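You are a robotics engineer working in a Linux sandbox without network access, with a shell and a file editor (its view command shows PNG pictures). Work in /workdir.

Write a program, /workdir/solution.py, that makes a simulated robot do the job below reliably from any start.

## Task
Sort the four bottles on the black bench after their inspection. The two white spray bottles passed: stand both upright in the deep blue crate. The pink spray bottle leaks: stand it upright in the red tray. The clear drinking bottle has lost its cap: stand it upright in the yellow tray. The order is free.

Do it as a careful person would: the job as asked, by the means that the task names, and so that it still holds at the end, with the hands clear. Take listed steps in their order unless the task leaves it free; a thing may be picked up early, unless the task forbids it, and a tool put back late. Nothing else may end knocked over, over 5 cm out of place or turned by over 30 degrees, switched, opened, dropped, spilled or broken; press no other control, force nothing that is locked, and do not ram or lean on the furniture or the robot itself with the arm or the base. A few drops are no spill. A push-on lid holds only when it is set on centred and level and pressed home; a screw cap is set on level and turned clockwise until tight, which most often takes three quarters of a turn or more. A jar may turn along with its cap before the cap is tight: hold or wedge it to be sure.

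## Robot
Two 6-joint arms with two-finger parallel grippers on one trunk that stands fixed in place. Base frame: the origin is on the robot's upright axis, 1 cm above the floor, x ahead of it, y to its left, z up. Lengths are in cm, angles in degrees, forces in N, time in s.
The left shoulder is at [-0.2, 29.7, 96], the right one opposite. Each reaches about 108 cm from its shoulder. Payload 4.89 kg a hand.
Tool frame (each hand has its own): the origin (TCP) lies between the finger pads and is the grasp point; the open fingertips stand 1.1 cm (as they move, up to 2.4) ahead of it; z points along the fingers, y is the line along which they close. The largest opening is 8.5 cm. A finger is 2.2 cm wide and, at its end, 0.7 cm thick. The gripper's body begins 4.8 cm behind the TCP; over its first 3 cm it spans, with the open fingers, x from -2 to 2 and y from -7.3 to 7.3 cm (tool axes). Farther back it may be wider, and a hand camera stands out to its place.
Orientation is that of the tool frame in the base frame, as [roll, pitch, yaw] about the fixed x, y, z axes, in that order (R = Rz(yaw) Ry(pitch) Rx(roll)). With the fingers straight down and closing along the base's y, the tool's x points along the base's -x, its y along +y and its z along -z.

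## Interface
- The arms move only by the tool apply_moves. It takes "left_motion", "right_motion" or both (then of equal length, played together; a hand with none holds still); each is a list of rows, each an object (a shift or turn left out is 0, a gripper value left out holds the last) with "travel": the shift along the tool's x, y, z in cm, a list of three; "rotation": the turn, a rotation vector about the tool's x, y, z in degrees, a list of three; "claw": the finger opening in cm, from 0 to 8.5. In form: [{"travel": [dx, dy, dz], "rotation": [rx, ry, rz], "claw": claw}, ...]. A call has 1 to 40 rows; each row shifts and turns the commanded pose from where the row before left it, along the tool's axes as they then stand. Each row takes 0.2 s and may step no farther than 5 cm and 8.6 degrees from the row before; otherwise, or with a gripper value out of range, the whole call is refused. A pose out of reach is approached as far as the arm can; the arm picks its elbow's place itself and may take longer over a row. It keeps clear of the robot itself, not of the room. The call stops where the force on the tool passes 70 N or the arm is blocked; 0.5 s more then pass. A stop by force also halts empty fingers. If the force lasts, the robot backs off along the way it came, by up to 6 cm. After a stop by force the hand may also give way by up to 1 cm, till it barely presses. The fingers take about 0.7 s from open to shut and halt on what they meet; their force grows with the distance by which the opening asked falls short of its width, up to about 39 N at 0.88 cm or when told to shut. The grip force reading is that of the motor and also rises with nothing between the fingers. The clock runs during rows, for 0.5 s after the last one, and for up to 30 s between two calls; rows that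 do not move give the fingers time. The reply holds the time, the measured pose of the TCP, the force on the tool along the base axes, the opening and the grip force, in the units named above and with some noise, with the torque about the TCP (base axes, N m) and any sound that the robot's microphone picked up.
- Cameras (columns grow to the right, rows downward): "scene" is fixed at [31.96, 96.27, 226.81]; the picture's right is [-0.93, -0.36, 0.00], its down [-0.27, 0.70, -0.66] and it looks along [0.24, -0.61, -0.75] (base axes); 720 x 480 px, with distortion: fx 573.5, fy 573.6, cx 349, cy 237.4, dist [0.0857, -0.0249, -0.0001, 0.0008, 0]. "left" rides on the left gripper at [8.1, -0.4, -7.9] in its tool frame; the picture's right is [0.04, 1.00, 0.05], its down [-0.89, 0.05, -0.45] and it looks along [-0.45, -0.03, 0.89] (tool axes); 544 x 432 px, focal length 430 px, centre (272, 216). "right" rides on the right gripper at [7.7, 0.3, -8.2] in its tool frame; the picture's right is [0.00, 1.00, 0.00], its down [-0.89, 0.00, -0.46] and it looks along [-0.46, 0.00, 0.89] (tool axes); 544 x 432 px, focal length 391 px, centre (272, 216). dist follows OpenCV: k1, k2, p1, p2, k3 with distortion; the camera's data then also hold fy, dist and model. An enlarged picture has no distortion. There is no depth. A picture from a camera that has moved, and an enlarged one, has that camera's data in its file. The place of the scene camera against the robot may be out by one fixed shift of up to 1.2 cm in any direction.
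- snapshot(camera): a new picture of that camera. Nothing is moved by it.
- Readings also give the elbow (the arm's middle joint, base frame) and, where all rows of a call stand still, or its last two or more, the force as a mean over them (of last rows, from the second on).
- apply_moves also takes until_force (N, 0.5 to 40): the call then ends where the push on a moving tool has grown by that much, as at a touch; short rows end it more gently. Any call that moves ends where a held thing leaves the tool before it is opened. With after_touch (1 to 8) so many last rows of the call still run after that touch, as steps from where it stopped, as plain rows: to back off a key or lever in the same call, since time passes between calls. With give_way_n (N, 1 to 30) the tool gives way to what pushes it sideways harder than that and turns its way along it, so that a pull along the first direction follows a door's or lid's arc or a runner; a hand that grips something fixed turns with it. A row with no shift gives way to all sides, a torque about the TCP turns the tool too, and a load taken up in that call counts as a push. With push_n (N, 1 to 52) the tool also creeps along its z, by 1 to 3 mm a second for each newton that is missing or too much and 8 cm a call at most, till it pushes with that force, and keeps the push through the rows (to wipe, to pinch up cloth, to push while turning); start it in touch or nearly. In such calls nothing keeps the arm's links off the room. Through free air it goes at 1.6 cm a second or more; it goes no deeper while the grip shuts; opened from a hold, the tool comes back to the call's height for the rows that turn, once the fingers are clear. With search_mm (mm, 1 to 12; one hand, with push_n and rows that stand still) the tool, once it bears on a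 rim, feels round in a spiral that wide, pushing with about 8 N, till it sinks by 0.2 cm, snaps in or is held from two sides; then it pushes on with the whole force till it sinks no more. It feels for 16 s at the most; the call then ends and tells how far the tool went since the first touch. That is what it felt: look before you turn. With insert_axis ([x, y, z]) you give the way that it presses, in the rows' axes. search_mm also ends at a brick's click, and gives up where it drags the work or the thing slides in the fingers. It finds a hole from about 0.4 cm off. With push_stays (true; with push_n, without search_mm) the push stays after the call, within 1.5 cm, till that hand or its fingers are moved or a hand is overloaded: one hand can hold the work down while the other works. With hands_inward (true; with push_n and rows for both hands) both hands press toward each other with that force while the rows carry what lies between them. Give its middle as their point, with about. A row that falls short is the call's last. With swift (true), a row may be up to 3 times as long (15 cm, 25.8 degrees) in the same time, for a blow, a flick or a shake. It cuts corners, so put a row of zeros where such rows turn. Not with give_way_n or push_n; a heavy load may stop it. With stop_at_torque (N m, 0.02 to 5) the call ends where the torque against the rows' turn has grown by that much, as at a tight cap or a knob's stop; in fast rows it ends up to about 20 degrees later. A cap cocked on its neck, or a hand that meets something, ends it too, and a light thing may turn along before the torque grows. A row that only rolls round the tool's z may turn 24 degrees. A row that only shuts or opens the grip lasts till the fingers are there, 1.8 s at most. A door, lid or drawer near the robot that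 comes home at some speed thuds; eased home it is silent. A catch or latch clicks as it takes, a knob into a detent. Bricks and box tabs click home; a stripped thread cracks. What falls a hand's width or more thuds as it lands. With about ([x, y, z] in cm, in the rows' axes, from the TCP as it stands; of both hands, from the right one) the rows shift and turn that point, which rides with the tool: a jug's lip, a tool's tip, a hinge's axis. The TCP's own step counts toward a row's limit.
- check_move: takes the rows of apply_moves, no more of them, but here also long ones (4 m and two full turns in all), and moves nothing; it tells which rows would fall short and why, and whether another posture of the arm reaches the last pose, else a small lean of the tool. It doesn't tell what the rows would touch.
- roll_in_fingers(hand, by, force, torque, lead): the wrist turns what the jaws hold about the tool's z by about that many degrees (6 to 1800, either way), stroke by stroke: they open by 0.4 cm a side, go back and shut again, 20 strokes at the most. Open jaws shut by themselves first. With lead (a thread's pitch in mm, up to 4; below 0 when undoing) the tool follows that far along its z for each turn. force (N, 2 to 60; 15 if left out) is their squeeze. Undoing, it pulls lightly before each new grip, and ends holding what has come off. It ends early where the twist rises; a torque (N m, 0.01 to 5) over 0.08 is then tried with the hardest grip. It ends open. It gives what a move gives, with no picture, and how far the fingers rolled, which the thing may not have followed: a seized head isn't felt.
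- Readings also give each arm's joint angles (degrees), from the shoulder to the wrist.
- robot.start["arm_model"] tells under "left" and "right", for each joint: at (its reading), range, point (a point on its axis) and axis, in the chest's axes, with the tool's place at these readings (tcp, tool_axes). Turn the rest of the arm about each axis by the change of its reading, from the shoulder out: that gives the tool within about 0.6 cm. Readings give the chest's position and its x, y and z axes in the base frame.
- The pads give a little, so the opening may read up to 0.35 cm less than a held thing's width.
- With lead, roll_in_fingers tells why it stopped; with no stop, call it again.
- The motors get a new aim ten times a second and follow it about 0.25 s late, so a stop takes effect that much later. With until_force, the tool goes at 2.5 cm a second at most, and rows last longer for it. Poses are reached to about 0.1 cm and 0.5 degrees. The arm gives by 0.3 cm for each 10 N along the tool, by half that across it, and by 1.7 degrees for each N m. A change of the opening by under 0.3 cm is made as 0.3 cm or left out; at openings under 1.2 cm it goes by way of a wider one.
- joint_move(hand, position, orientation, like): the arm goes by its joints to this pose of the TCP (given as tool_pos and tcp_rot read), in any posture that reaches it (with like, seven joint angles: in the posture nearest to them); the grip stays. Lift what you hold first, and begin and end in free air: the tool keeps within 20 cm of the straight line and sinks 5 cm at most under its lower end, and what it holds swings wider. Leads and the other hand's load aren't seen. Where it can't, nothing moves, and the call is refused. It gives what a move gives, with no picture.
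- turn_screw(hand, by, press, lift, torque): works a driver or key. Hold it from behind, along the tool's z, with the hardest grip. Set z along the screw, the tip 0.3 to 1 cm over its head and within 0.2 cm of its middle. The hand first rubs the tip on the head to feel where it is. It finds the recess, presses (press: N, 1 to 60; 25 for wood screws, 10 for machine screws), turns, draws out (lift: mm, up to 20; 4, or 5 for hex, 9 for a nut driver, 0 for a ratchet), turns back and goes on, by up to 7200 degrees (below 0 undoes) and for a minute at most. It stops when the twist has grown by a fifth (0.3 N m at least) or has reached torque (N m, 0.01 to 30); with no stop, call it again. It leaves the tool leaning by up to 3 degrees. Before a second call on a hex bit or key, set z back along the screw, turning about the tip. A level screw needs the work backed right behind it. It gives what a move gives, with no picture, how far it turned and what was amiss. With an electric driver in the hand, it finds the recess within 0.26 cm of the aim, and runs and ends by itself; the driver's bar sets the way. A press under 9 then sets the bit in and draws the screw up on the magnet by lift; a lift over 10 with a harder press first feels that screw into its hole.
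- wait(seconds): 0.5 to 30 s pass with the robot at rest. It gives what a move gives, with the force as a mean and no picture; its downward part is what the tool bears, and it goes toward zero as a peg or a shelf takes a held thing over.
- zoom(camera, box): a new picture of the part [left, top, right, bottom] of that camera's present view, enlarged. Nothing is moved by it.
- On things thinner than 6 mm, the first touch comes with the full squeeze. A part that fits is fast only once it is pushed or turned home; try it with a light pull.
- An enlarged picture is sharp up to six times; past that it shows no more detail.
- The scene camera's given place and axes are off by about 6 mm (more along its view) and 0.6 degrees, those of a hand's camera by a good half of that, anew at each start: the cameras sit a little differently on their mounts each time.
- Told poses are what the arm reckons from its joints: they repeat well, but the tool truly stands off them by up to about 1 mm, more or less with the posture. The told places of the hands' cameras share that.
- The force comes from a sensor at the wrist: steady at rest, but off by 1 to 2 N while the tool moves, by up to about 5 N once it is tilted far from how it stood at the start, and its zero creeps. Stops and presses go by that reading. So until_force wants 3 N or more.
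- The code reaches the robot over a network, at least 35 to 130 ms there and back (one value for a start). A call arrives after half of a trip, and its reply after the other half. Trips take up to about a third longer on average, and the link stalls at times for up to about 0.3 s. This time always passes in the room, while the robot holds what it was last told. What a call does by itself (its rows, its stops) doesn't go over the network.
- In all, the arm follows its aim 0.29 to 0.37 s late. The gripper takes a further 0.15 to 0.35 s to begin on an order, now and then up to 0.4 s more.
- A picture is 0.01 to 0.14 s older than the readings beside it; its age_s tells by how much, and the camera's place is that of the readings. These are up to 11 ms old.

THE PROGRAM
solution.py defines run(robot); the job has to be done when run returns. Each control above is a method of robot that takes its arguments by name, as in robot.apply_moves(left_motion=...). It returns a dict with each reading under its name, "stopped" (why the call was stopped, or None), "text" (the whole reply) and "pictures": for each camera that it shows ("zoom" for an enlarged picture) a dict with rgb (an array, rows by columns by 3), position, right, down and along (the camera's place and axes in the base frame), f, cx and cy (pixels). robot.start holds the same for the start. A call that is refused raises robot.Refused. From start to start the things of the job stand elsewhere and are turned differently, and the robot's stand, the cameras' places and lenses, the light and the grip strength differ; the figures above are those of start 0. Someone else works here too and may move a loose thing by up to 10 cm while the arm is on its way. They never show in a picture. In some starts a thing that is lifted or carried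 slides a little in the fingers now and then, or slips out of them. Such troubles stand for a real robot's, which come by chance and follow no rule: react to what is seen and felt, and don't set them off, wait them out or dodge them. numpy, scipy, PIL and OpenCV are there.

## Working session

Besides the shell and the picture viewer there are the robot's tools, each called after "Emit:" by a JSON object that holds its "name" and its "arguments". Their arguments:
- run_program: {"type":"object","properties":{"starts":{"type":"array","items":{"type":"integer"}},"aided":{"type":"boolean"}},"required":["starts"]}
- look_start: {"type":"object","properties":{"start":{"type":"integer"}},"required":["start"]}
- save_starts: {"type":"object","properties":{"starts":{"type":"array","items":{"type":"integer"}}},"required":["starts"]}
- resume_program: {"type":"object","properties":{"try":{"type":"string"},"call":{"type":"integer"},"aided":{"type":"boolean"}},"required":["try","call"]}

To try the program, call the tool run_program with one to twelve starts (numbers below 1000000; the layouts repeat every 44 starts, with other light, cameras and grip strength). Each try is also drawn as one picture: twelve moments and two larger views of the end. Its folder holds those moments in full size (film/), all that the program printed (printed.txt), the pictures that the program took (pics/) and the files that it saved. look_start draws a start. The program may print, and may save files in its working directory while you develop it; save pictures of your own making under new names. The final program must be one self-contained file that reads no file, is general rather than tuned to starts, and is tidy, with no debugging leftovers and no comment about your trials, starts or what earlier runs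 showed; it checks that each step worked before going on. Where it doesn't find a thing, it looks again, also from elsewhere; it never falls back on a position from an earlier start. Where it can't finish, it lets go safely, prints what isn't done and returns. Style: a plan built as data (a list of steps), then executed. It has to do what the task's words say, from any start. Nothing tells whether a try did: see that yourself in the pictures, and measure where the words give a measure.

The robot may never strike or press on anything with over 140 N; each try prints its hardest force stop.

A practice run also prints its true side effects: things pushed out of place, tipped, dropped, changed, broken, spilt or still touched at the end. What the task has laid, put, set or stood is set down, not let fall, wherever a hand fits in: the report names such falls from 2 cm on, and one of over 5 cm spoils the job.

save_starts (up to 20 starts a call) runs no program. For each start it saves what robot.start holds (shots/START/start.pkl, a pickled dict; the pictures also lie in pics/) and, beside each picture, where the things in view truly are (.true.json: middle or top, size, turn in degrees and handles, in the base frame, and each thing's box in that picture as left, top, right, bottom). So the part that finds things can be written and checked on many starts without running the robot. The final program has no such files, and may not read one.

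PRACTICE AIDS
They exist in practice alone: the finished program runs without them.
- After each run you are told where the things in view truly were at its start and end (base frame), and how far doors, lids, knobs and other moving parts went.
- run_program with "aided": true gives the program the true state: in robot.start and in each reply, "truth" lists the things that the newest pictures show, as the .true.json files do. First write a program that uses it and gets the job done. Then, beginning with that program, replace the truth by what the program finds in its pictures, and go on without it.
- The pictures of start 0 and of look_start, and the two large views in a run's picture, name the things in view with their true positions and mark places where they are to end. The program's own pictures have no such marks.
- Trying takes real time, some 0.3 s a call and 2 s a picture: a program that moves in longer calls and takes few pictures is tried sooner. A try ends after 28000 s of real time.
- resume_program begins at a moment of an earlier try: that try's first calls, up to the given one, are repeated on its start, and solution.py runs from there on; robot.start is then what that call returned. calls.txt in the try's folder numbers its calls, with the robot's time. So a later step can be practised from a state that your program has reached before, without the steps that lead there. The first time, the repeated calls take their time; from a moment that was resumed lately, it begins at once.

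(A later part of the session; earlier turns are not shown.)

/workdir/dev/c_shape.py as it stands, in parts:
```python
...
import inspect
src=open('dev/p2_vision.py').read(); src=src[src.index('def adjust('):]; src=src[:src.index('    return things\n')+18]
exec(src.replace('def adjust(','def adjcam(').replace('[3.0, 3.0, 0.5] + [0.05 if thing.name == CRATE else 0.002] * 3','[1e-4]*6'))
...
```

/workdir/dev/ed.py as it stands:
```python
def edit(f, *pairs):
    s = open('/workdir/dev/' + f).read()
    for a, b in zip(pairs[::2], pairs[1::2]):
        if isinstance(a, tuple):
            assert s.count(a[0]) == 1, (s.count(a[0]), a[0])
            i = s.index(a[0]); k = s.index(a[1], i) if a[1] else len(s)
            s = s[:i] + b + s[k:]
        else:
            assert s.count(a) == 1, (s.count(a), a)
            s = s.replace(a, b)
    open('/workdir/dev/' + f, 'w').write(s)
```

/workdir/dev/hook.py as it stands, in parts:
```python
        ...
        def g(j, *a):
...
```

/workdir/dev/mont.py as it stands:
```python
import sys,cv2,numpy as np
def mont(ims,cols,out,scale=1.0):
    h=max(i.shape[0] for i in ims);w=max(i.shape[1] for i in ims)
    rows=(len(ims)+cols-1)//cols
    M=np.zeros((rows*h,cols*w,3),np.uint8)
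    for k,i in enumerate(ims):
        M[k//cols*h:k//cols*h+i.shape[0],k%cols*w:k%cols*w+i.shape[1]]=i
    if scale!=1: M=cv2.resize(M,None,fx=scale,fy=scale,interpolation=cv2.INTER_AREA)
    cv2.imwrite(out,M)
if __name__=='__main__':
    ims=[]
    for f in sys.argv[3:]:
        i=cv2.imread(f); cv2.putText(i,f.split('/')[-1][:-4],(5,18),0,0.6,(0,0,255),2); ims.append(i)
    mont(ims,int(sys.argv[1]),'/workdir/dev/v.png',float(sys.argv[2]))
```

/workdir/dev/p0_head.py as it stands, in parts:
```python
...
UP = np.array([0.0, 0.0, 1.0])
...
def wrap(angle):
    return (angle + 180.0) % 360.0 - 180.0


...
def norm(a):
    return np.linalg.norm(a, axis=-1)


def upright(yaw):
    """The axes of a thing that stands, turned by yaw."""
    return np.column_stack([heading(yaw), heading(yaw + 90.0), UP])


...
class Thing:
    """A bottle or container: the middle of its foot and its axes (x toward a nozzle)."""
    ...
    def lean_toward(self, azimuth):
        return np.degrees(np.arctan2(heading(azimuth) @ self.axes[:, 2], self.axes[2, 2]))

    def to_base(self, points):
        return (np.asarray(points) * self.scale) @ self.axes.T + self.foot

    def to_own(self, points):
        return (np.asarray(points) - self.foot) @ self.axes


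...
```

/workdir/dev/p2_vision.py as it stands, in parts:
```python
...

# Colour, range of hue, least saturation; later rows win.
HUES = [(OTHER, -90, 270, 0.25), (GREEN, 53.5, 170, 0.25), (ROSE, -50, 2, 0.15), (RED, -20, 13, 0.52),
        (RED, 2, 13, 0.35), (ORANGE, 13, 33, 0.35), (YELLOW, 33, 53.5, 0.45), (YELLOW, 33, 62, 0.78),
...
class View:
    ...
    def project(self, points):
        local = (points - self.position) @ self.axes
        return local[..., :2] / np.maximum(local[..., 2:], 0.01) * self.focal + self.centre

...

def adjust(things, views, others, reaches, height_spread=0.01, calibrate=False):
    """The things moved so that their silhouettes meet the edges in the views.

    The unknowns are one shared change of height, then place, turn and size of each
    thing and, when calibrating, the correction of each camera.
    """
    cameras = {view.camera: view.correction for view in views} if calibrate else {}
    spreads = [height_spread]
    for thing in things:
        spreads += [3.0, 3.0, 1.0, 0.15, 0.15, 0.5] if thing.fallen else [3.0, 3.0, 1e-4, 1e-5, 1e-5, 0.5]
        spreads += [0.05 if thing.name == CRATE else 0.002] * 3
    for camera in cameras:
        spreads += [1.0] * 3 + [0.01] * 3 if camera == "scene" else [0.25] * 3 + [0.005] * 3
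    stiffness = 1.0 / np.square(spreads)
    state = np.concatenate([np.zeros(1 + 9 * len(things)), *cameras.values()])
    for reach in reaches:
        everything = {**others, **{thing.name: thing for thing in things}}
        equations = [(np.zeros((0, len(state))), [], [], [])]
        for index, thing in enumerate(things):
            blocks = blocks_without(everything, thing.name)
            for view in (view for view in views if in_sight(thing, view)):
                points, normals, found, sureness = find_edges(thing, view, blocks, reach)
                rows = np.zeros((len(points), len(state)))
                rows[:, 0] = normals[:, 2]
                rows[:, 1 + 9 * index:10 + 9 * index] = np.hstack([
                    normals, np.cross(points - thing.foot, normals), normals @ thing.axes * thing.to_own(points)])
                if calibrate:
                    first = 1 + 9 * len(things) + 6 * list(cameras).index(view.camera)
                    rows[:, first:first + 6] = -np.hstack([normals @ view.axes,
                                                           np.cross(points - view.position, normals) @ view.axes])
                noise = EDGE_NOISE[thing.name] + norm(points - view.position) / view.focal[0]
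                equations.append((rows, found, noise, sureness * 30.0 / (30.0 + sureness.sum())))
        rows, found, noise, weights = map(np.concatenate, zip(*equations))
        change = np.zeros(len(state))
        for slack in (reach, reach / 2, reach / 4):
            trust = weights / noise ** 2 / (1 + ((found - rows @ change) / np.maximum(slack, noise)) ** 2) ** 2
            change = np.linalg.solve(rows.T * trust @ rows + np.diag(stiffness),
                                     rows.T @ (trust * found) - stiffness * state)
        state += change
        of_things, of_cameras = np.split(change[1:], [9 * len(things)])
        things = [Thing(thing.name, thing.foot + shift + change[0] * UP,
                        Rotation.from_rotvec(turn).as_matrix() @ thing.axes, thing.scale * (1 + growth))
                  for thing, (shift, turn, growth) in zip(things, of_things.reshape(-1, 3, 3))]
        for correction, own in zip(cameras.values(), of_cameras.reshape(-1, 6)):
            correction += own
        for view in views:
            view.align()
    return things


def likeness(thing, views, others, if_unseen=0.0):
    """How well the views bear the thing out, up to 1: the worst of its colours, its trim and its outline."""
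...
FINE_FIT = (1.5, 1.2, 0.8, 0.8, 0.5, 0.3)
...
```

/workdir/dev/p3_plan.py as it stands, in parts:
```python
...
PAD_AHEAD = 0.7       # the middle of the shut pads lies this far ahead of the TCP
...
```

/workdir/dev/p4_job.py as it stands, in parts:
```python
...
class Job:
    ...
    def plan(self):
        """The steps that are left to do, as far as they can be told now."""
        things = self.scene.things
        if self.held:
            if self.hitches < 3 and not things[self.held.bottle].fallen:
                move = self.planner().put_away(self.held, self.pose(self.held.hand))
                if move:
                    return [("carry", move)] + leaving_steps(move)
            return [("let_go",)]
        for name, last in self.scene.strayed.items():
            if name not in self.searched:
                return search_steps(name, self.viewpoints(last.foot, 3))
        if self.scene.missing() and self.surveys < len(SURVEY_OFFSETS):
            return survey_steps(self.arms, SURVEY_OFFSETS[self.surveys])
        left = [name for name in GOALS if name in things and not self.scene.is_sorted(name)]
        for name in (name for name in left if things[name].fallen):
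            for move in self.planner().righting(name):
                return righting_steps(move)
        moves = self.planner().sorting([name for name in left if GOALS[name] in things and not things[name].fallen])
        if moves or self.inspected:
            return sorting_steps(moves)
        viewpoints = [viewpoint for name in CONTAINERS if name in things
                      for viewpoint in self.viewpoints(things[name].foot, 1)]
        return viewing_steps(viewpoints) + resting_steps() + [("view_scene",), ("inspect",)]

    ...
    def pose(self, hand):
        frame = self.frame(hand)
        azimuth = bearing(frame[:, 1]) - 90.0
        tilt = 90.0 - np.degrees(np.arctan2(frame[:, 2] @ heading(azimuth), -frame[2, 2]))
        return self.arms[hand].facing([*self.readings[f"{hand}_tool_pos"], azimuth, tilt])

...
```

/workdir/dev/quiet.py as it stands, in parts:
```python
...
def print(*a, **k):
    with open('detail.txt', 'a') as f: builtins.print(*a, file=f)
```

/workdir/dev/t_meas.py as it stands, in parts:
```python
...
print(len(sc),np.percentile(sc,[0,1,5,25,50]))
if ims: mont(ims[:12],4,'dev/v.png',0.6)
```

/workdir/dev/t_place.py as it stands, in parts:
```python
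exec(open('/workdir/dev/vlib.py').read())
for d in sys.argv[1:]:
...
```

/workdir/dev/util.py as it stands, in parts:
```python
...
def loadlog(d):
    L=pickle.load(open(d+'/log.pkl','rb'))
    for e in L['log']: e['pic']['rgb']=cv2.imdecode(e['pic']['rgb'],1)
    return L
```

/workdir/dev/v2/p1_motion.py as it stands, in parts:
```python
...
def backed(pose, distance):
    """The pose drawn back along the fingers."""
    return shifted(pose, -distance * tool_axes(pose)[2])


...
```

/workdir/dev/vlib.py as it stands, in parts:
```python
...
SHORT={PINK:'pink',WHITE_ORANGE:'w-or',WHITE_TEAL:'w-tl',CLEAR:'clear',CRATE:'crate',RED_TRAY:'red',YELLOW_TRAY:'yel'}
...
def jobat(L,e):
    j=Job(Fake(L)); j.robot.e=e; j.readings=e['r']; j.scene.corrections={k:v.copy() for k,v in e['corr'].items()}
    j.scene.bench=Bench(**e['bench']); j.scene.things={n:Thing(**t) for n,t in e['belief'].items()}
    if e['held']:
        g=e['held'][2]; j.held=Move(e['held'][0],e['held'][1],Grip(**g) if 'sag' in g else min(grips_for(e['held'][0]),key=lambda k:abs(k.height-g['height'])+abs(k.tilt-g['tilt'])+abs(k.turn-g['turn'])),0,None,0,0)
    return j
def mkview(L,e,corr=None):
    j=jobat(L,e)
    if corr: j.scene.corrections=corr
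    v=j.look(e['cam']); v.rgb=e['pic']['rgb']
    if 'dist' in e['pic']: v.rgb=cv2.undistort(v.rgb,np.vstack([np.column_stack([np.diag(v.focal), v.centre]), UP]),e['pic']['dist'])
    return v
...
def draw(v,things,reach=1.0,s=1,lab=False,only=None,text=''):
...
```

View /workdir/runs/024_start89/film.png

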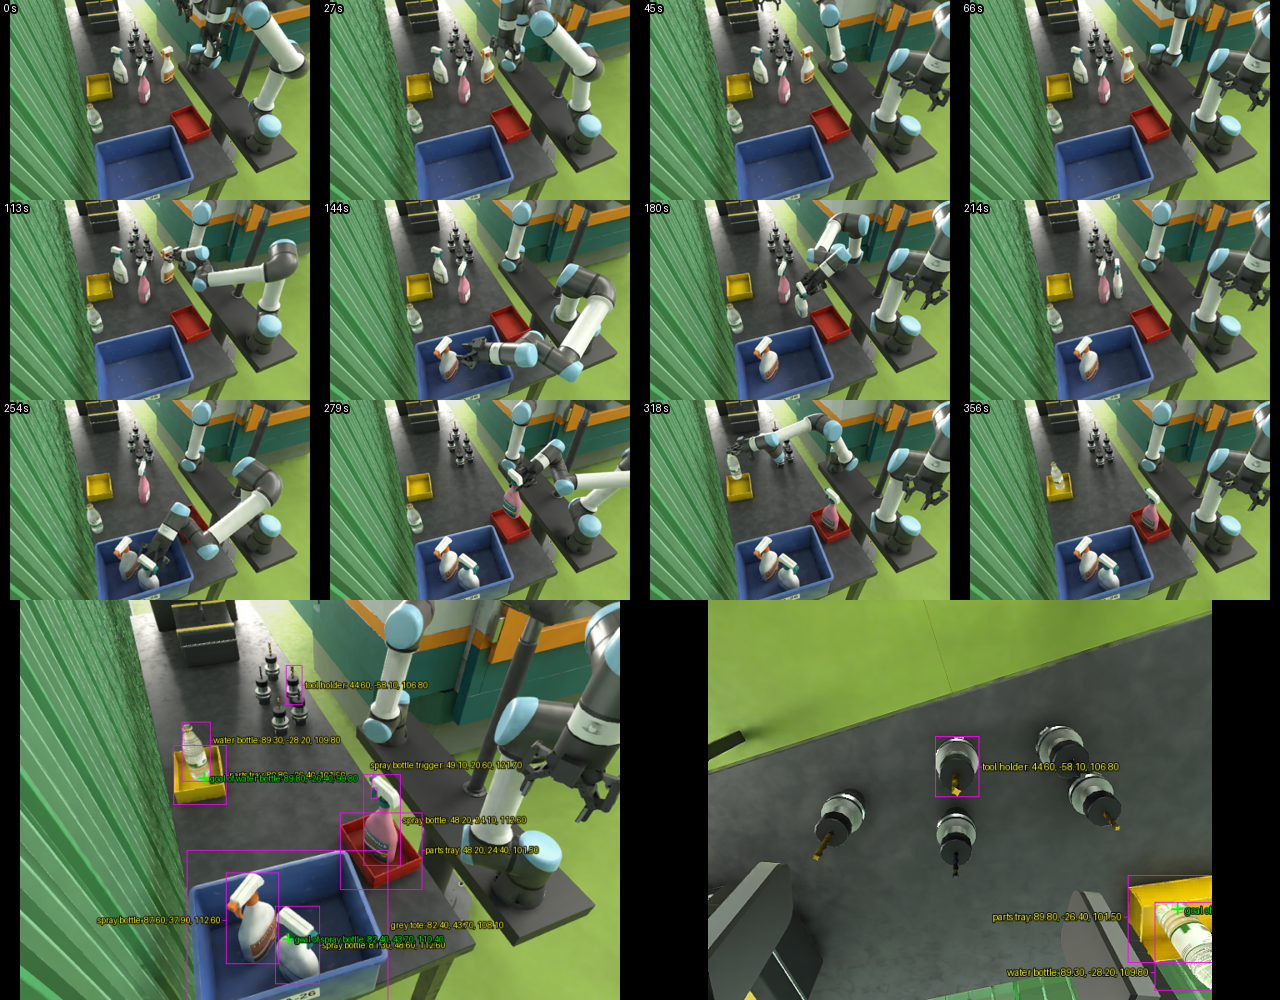

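```bash
cd /workdir; cat dev/util.py | head -40; cat > dev/x2.py <<'EOF'
exec(open('/workdir/dev/vlib.py').read())
ims=[]
for d in ['runs/024_start89']:
    L=loadlog(d)
    for i,e in enumerate(L['log']):
        if e['tag']=='carry' and e['cam']!='scene':
            j=jobat(L,e); p=j.pose(e['cam'])
            b=min([t for t in e['truth'] if 'bottle'==t['name'][-6:]],key=lambda t:norm(np.array(t['centre'][:2])-p[:2]))
            im=np.ascontiguousarray(e['pic']['rgb'][:,:,::-1]); cv2.putText(im,'%d tilt %.0f lean %s'%(i,p[4],b['tilt']),(5,420),0,.7,(255,255,0),2); ims.append(im)
        if e['tag']=='confirm' and e['cam']!='scene' and 33<i<37: ims.append(np.ascontiguousarray(e['pic']['rgb'][:,:,::-1]))
while len(ims)%3: ims.append(ims[0]*0)
cv2.imwrite('dev/v.png',np.vstack([np.hstack(ims[k:k+3]) for k in range(0,len(ims),3)]))
EOF
python3 dev/x2.py; for s in 97 105; do sed -E 's/ +/ /g; s/\[ /[/g; s/T \[[^]]*\] //' runs/024_start$s/lean.txt | awk '{for(i=1;i<=NF;i++) if($i=="lean" && $(i+1)>1) print}' | cut -c1-110; done
```

```text
import json,cv2,numpy as np,sys
sys.path.insert(0,'/workdir/dev')
from mont import mont
def load(f):
    d=json.load(open(f+'.json'))
    for k in ('position','right','down','along','dist'):
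        if k in d: d[k]=np.array(d[k],float)
    d['rgb']=cv2.imread(f+'.png')[:,:,::-1].copy()
    return d
def proj(p,X):
    X=np.asarray(X,float)-p['position']
    z=X@p['along'];x=X@p['right']/z;y=X@p['down']/z
    if 'dist' in p:
        k1,k2,p1,p2,k3=p['dist'];r2=x*x+y*y;s=1+k1*r2+k2*r2*r2+k3*r2**3
        x,y=x*s+2*p1*x*y+p2*(r2+2*x*x),y*s+p1*(r2+2*y*y)+2*p2*x*y
    return np.stack([p['f']*x+p['cx'],p.get('fy',p['f'])*y+p['cy']],-1)
def rect(p,o,u,v,ur,vr,s=30,grid=True):
    a=np.arange(ur[0],ur[1],1/s);b=np.arange(vr[1],vr[0],-1/s)
    X=np.array(o)+a[None,:,None]*np.array(u)+b[:,None,None]*np.array(v)
    m=proj(p,X).astype(np.float32)-0.5
    im=cv2.remap(p['rgb'][:,:,::-1].copy(),m[...,0],m[...,1],cv2.INTER_CUBIC)
    if grid:
        g=im.copy()
        for x in range(int(ur[0]),int(ur[1])+1):
            c=int((x-ur[0])*s);cv2.line(g,(c,0),(c,im.shape[0]),(0,0,255) if x%5==0 else (255,0,0),1)
        for y in range(int(vr[0]),int(vr[1])+1):
            c=int((vr[1]-y)*s);cv2.line(g,(0,c),(im.shape[1],c),(0,0,255) if y%5==0 else (255,0,0),1);cv2.putText(g,str(y),(0,c),0,0.4,(0,255,255),1)
        im=cv2.addWeighted(im,0.5,g,0.5,0)
    return im
import pickle,glob
def loadlog(d):
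    L=pickle.load(open(d+'/log.pkl','rb'))
    for e in L['log']: e['pic']['rgb']=cv2.imdecode(e['pic']['rgb'],1)
    return L
117.4 l held tilt 37 gap 3.13 F [2.2 -5.9 -6. ] c [-0.1 -0.2 -5.7] lean 2 yaw 90
128.8 l held tilt 37 gap 3.13 F [1.9 -5.1 -2.8] c [-0. -0.2 -5.8] lean 2 yaw 90
148.5 l held tilt 23 gap 3.43 F [2.4 -1.8 -6.4] c [-1.2 -0.8 -7.9] lean 9 yaw -86
157.1 l held tilt 23 gap 3.27 F [3.3 -2.6 -6.6] c [-1.2 0. -7.8] lean 6 yaw -84
167.6 l held tilt 23 gap 3.24 F [2.8 -2.5 -5.6] c [-1.2 0.1 -7.7] lean 6 yaw -84
168.7 l held tilt 23 gap 3.24 F [2.9 -2.4 -2.7] c [-1.2 0.2 -7.7] lean 6 yaw -84
170.1 l ---- tilt 23 gap 4.67 F [2.3 -2.2 -1.6] c [-1.1 0.3 -7.7] lean 6 yaw -81
198.8 l held tilt 23 gap 3.0 F [3.7 -5.7 -4.9] c [-0.7 0.2 -5.8] lean 3 yaw -84
201.8 l held tilt 23 gap 3.0 F [2.8 -6.8 -5.5] c [-0.6 0.2 -5.7] lean 3 yaw -83
208.1 l held tilt 23 gap 3.0 F [2.9 -6.7 -1.9] c [-0.6 0.2 -5.7] lean 3 yaw -83
124.2 r held tilt 37 gap 3.08 F [2.9 2.7 -6.9] c [-0.5 -0.2 -5.8] lean 5 yaw 90
127.7 r held tilt 37 gap 3.08 F [2.8 1.5 -6.6] c [-0.5 -0.3 -5.8] lean 5 yaw 90
132.2 r held tilt 37 gap 3.08 F [2.5 1.7 -4.7] c [-0.5 -0.2 -5.8] lean 5 yaw 90
133.7 r ---- tilt 37 gap 4.75 F [2.6 1.6 1.5] c [-1.2 -0.4 -5.8] lean 3 yaw 89
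166.8 l held tilt 30 gap 3.24 F [0.2 0.1 -6.7] c [-0.5 -0.1 -7.6] lean 4 yaw 85
168.9 l held tilt 30 gap 3.24 F [0. 0. -7.6] c [-0.6 -0.1 -7.5] lean 4 yaw 86
179.3 l held tilt 30 gap 3.24 F [-0.3 -0.4 -5. ] c [-0.5 -0.1 -7.5] lean 3 yaw 86
180.8 l ---- tilt 30 gap 4.68 F [0. 0.2 0.4] c [-0.5 -0.4 -7.5] lean 4 yaw 83
273.7 l held tilt 30 gap 3.28 F [0.2 0.2 -7.2] c [-0.3 0.2 -7.5] lean 4 yaw -96
282.7 l held tilt 30 gap 3.24 F [1.5 -0.3 -6.2] c [-0.4 0.3 -7.5] lean 4 yaw -98
284.8 l held tilt 30 gap 3.24 F [1.8 -0.3 -6.6] c [-0.3 0.3 -7.4] lean 5 yaw -98
295.3 l held tilt 30 gap 3.24 F [2.2 -0.6 -4.7] c [-0.7 0.3 -7.6] lean 8 yaw -98
296.8 l ---- tilt 30 gap 4.68 F [1.1 -1.3 1.6] c [-0.6 0.3 -7.7] lean 8 yaw -90
```

View /workdir/dev/v.png

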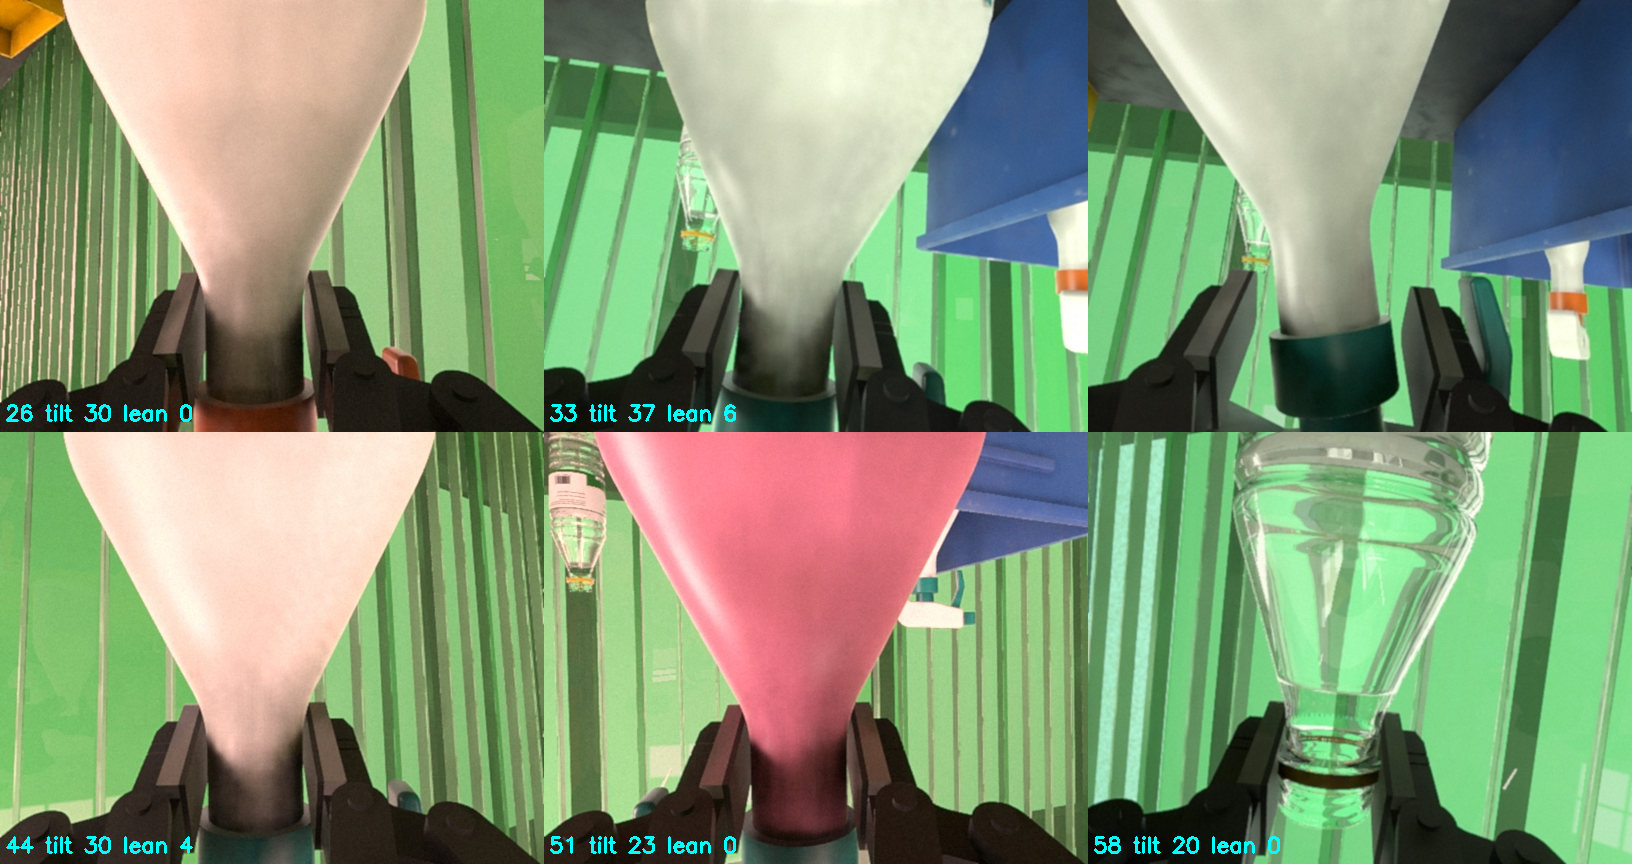

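```bash
cd /workdir; mkdir -p dev/v3; cp dev/p[0-4]*.py dev/v3/; python3 - <<'EOF'
exec(open('/workdir/dev/ed.py').read())
edit('p2_vision.py','''def adjust(things, views, others, reaches, height_spread=0.01, calibrate=False):''','''def adjust(things, views, others, reaches, height_spread=0.01, calibrate=False, hanging=False):''',
'''        spreads += [3.0, 3.0, 1.0, 0.15, 0.15, 0.5] if thing.fallen else [3.0, 3.0, 1e-4, 1e-5, 1e-5, 0.5]
''','''        spreads += [3.0, 3.0, 1.0, 0.15, 0.15, 0.5] if thing.fallen or hanging else [3.0, 3.0, 1e-4, 1e-5, 1e-5, 0.5]
''')
edit('p4_job.py','''        if self.held:
            hand, load =''','''        if self.held and camera != self.held.hand:
            hand, load =''')
EOF
cat > dev/t_lean.py <<'EOF'
exec(open('/workdir/dev/vlib.py').read())
ims=[]
for d in sys.argv[1:]:
    L=loadlog(d)
    for i,e in enumerate(L['log']):
        if e['held'] and e['cam']!='scene' and e['held'][2]['turn']:
            j=jobat(L,e); p=j.pose(e['cam']); g=j.held.grip; n=j.held.bottle
            b=min([t for t in e['truth'] if 'bottle'==t['name'][-6:]],key=lambda t:norm(np.array(t['centre'][:2])-p[:2]))
            yaw=p[3]+90*np.sign(wrap(b['yaw']+180-p[3]))
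            th=Thing(n,backed(p,-PAD_AHEAD)[:3]-UP*g.height,upright(yaw))
            v=mkview(L,e)
            f=adjust([th],[v],{},FINE_FIT,hanging=True)[0]
            print(d[-3:],i,SHORT[n],'tilt %.0f true lean %s'%(p[4],b['tilt']),((np.array(b['centre'])-th.to_base([.28,0,13.4]))@upright(p[3])).round(1),round(wrap(b['yaw']+180-yaw)),'| fit %.1f %.1f'%(f.lean_toward(p[3]),f.lean_toward(p[3]+90)),((f.to_base([.28,0,13.4])-th.to_base([.28,0,13.4]))@upright(p[3])).round(1),'yaw %.0f'%wrap(f.yaw-yaw),'like %.2f'%likeness(f,[v],{}),likeness.last)
            ims.append(draw(v,{n:f},0.3,text='%d %s'%(i,b['tilt'])))
ims=ims[:9]
while len(ims)%3: ims.append(ims[0]*0)
cv2.imwrite('dev/v.png',np.vstack([np.hstack(ims[k:k+3]) for k in range(0,len(ims),3)]))
EOF
python3 dev/t_lean.py runs/024*
```

```text
105 26 w-or tilt 37 true lean 5 [-0.5  0.  -0.1] 0 | fit -0.7 -0.7 [-1.2  0.  -0.4] yaw -5 like 0.63 [(0.67, 38), (1.33, 6), (0.63, 43)]
105 33 w-or tilt 30 true lean 4 [-0.6  0.1 -1.8] -4 | fit -5.7 0.0 [ 0.5 -0.  -1.7] yaw 9 like 0.61 [(0.62, 32), (1.33, 6), (0.61, 45)]
105 40 pink tilt 16 true lean 0 [-0.1 -0.   0.3] 0 | fit 0.0 0.0 [0. 0. 0.] yaw 0 like 0.00 [(-0.79, 32), (0.33, 6), (0.0, 37)]
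105 47 pink tilt 16 true lean 0 [-0.1  0.   0.1] -1 | fit -0.6 0.0 [-0.3 -0.  -0.3] yaw -2 like 0.50 [(0.57, 34), (0.5, 4), (0.59, 39)]
105 54 w-tl tilt 30 true lean 5 [-0.3  0.  -1.7] -8 | fit 5.6 -1.1 [ 1.2 -0.1 -1.6] yaw -15 like 0.59 [(0.65, 34), (1.33, 6), (0.59, 49)]
t89 26 w-or tilt 30 true lean 0 [-0.1 -0.1 -0. ] -5 | fit -2.3 0.1 [-0.7 -0.1 -0.2] yaw -10 like 0.57 [(0.6, 38), (1.33, 6), (0.57, 41)]
t89 33 w-tl tilt 37 true lean 6 [-0.3 -0.1 -0.3] 5 | fit -1.2 0.0 [-1.  -0.  -0.3] yaw 3 like 0.58 [(0.65, 41), (1.33, 6), (0.58, 41)]
t89 44 w-tl tilt 30 true lean 4 [-0.4 -0.  -0.2] 5 | fit -0.3 -0.3 [-0.8  0.  -0.2] yaw -0 like 0.60 [(0.64, 40), (0.83, 6), (0.6, 40)]
t89 51 pink tilt 23 true lean 0 [-0.  0. -0.] -2 | fit -1.4 0.1 [-0.3  0.  -0.2] yaw -1 like 0.33 [(0.6, 36), (0.33, 6), (0.56, 39)]
t97 26 w-or tilt 37 true lean 2 [ 0.   0.1 -0. ] 0 | fit -1.6 -0.3 [-0.4 -0.  -0.4] yaw -5 like 0.55 [(0.59, 35), (1.33, 6), (0.55, 39)]
t97 33 w-tl tilt 23 true lean 6 [-1.2 -0.2 -2.1] 6 | fit 12.0 -0.1 [ 4.8 -0.1 -0.6] yaw 1 like 0.33 [(0.63, 42), (0.33, 6), (0.43, 65)]
t97 40 pink tilt 23 true lean 3 [-0.6 -0.1 -0. ] 7 | fit 1.0 -0.5 [ 0.2 -0.1 -0. ] yaw -0 like 0.33 [(0.55, 32), (0.33, 6), (0.57, 37)]
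```

View /workdir/dev/v.png

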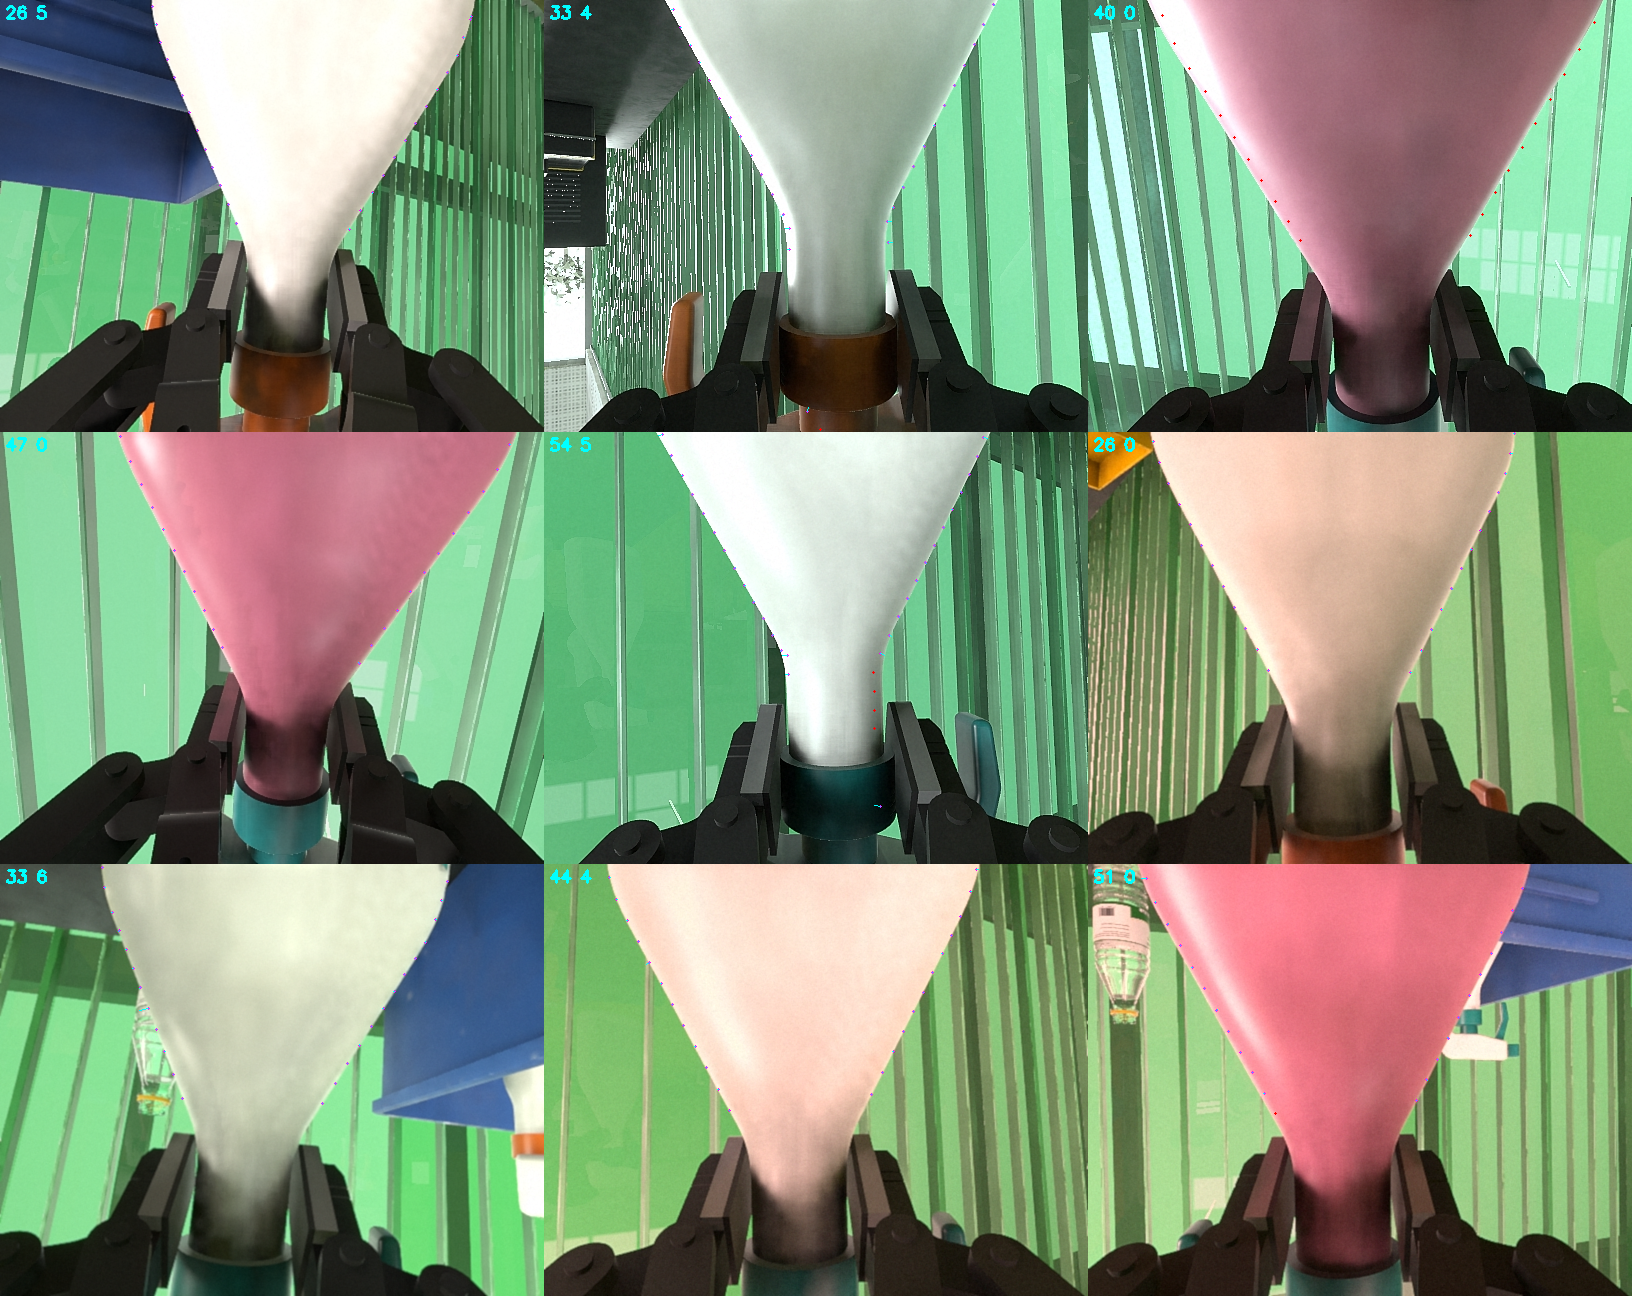

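```bash
cd /workdir; python3 - <<'EOF'
exec(open('/workdir/dev/ed.py').read())
edit('p2_vision.py','''calibrate=False, hanging=False):''','''calibrate=False, hung_at=0.0):''',
'''    thing and, when calibrating, the correction of each camera.
''','''    thing and, when calibrating, the correction of each camera. A bottle that hangs
    in the fingers swings about the height at which it is held.
''',
'''        spreads += [3.0, 3.0, 1.0, 0.15, 0.15, 0.5] if thing.fallen or hanging else [3.0, 3.0, 1e-4, 1e-5, 1e-5, 0.5]
''','''        spreads += HANGING_PLAY if hung_at else FALLEN_PLAY if thing.fallen else STANDING_PLAY
''',
'''normals, np.cross(points - thing.foot, normals), normals @ thing.axes * thing.to_own(points)])''',
'''normals, np.cross(points - thing.to_base(hung_at * UP), normals),
                    normals @ thing.axes * thing.to_own(points)])''',
'''        things = [Thing(thing.name, thing.foot + shift + change[0] * UP,
''','''        things = [Thing(thing.name, thing.foot + shift + change[0] * UP - hung_at * np.cross(turn, thing.axes[:, 2]),
''',
'''
# Colour, range of hue''','''
# How far the place (cm) and the turn (radians) of a thing may be out.
STANDING_PLAY = [3.0, 3.0, 1e-4, 1e-5, 1e-5, 0.5]
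FALLEN_PLAY = [3.0, 3.0, 1.0, 0.15, 0.15, 0.5]
HANGING_PLAY = [0.15, 0.15, 1.0, 0.1, 0.1, 0.1]

# Colour, range of hue''')
edit('t_lean.py','f=adjust([th],[v],{},FINE_FIT,hanging=True)[0]','e2=dict(L["log"][i+1],held=None); v2=mkview(L,e2); O={k:t for k,t in j.scene.things.items() if k!=n}; f=adjust([th],[v,v2],O,FINE_FIT,hung_at=g.height)[0]',
"ims.append(draw(v,{n:f},0.3,text='%d %s'%(i,b['tilt'])))","c=(v2.project(f.to_base([0,0,13]))*3).astype(int); ims.append(cv2.getRectSubPix(draw(v2,{**O,n:f},0.5,s=3,only=n),(300,340),tuple(map(float,c))))",
"likeness(f,[v],{})","likeness(f,[v2],O)","ims=ims[:9]","ims=ims[:12]","%3: ims","%4: ims","k+3]) for k in range(0,len(ims),3)","k+4]) for k in range(0,len(ims),4)")
EOF
python3 dev/t_lean.py runs/024*
```

```text
105 26 w-or tilt 37 true lean 5 [-0.5  0.  -0.1] 0 | fit 2.4 -0.6 [-0.3  0.1 -0.2] yaw 0 like 0.16 [(-0.28, 59), (0.33, 6), (0.16, 98)]
105 33 w-or tilt 30 true lean 4 [-0.6  0.1 -1.8] -4 | fit -2.4 -0.1 [ 0.4  0.5 -1. ] yaw -2 like 0.03 [(-0.26, 14), (1.0, 2), (0.03, 28)]
105 40 pink tilt 16 true lean 0 [-0.1 -0.   0.3] 0 | fit -6.1 -1.5 [ 0.7  0.2 -0.7] yaw -1 like 0.13 [(-0.7, 57), (0.33, 6), (0.13, 92)]
105 47 pink tilt 16 true lean 0 [-0.1  0.   0.1] -1 | fit -3.4 -0.7 [ 0.3 -0.   0.1] yaw -1 like 0.18 [(0.13, 54), (1.0, 2), (0.18, 107)]
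105 54 w-tl tilt 30 true lean 5 [-0.3  0.  -1.7] -8 | fit -1.7 4.0 [ 0.7  0.  -1.8] yaw 2 like 0.07 [(-0.44, 17), (1.0, 2), (0.07, 29)]
t89 26 w-or tilt 30 true lean 0 [-0.1 -0.1 -0. ] -5 | fit -0.8 -1.1 [-0.4  0.4 -1.2] yaw 0 like 0.26 [(-0.21, 14), (1.0, 2), (0.26, 27)]
t89 33 w-tl tilt 37 true lean 6 [-0.3 -0.1 -0.3] 5 | fit 2.3 0.5 [-0.3 -0.  -0.1] yaw 0 like 0.16 [(0.12, 58), (0.33, 6), (0.16, 92)]
t89 44 w-tl tilt 30 true lean 4 [-0.4 -0.  -0.2] 5 | fit -2.8 -0.1 [ 0.3  0.8 -1.5] yaw -0 like 0.30 [(-0.21, 14), (1.0, 2), (0.3, 27)]
t89 51 pink tilt 23 true lean 0 [-0.  0. -0.] -2 | fit 4.1 -0.3 [-0.4  0.  -0.3] yaw -0 like 0.07 [(-0.53, 52), (1.0, 2), (0.07, 78)]
t97 26 w-or tilt 37 true lean 2 [ 0.   0.1 -0. ] 0 | fit 0.7 -0.2 [-0.1 -0.  -0.3] yaw -0 like 0.00 [(0.0, 12), (1.0, 2), (0.0, 26)]
t97 33 w-tl tilt 23 true lean 6 [-1.2 -0.2 -2.1] 6 | fit -10.5 -2.2 [1.2 0.5 0.1] yaw -4 like 0.08 [(-0.48, 17), (1.0, 2), (0.08, 29)]
t97 40 pink tilt 23 true lean 3 [-0.6 -0.1 -0. ] 7 | fit -3.0 -1.2 [ 0.3 -0.   0.1] yaw 1 like 0.16 [(-0.59, 55), (1.0, 2), (0.16, 84)]
```

View /workdir/dev/v.png

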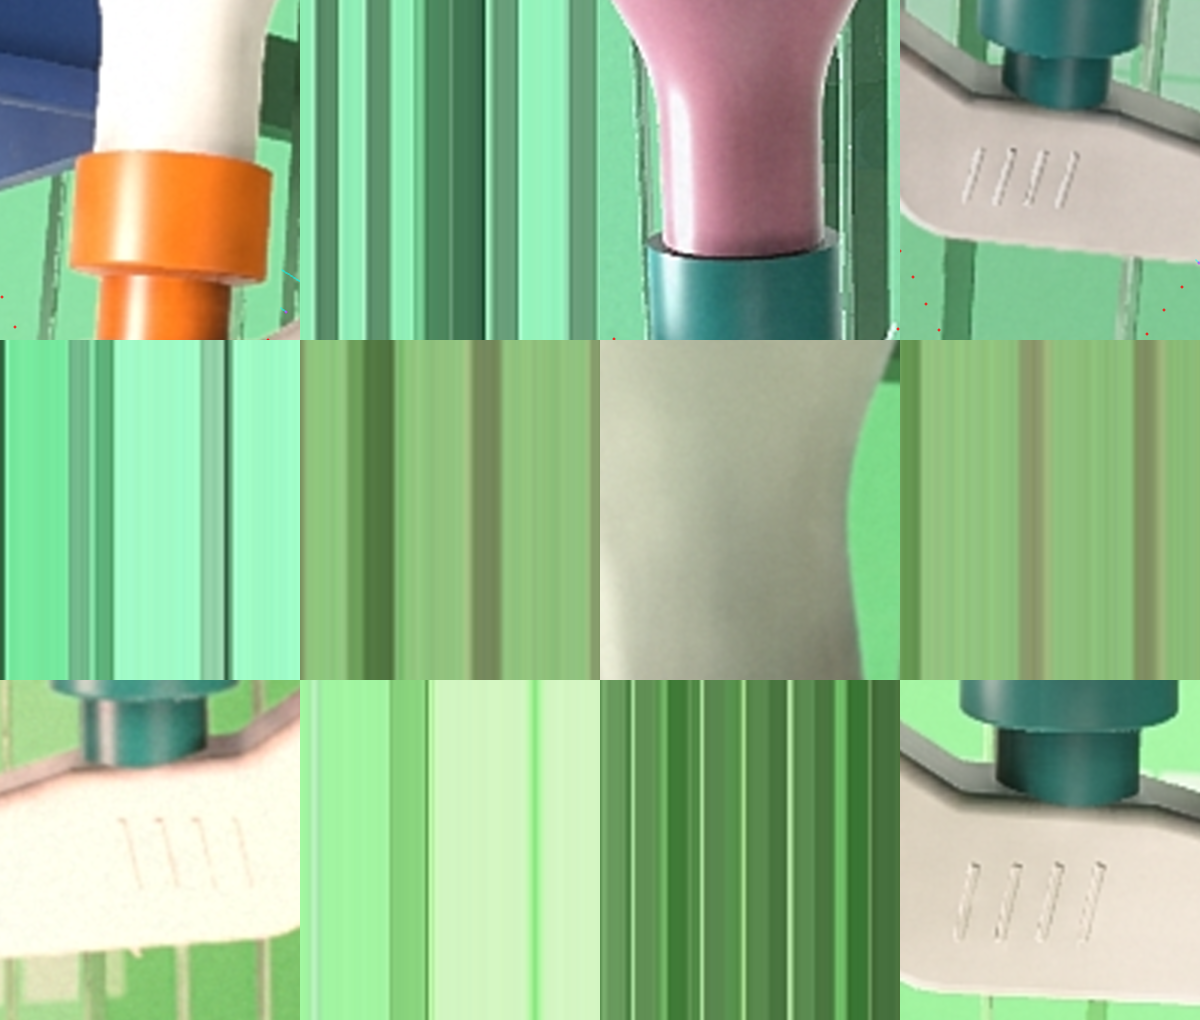

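```bash
cd /workdir; sed -i 's/L\["log"\]\[i+1\]/L["log"][i-1]/' dev/t_lean.py; python3 dev/t_lean.py runs/024* | cut -c1-110
```

```text
105 26 w-or tilt 37 true lean 5 [-0.5  0.  -0.1] 0 | fit 5.6 -0.4 [-0.6  0.1 -0.3] yaw -1 like 0.74 [(0.61, 47
105 33 w-or tilt 30 true lean 4 [-0.6  0.1 -1.8] -4 | fit 4.6 -0.9 [-0.5 -0.  -1.9] yaw -2 like 0.78 [(0.67, 3
105 40 pink tilt 16 true lean 0 [-0.1 -0.   0.3] 0 | fit 0.3 -1.0 [-0.1  0.1  0.1] yaw 3 like 0.66 [(0.61, 57)
105 47 pink tilt 16 true lean 0 [-0.1  0.   0.1] -1 | fit 0.6 0.5 [-0.1 -0.  -0.2] yaw 2 like 0.73 [(0.71, 57)
105 54 w-tl tilt 30 true lean 5 [-0.3  0.  -1.7] -8 | fit 3.8 0.2 [-0.4 -0.1 -1.9] yaw 1 like 0.79 [(0.79, 58)
t89 26 w-or tilt 30 true lean 0 [-0.1 -0.1 -0. ] -5 | fit 0.5 0.3 [-0.  -0.1 -0. ] yaw -4 like 0.74 [(0.59, 33
t89 33 w-tl tilt 37 true lean 6 [-0.3 -0.1 -0.3] 5 | fit 4.5 0.1 [-0.4 -0.  -0.2] yaw 2 like 0.70 [(0.7, 44), 
t89 44 w-tl tilt 30 true lean 4 [-0.4 -0.  -0.2] 5 | fit 3.8 0.5 [-0.4 -0.  -0.1] yaw 5 like 0.59 [(0.7, 43), 
t89 51 pink tilt 23 true lean 0 [-0.  0. -0.] -2 | fit 0.1 0.2 [-0.   0.  -0.1] yaw -4 like 0.69 [(0.56, 50), 
t97 26 w-or tilt 37 true lean 2 [ 0.   0.1 -0. ] 0 | fit 2.5 -0.2 [-0.3 -0.  -0.3] yaw 0 like 0.71 [(0.63, 34)
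t97 33 w-tl tilt 23 true lean 6 [-1.2 -0.2 -2.1] 6 | fit -7.8 1.3 [ 0.9 -0.2 -1.6] yaw 3 like 0.39 [(-0.09, 11
t97 40 pink tilt 23 true lean 3 [-0.6 -0.1 -0. ] 7 | fit 4.0 0.2 [-0.6 -0.1 -0.3] yaw 8 like 0.62 [(0.51, 36),
```

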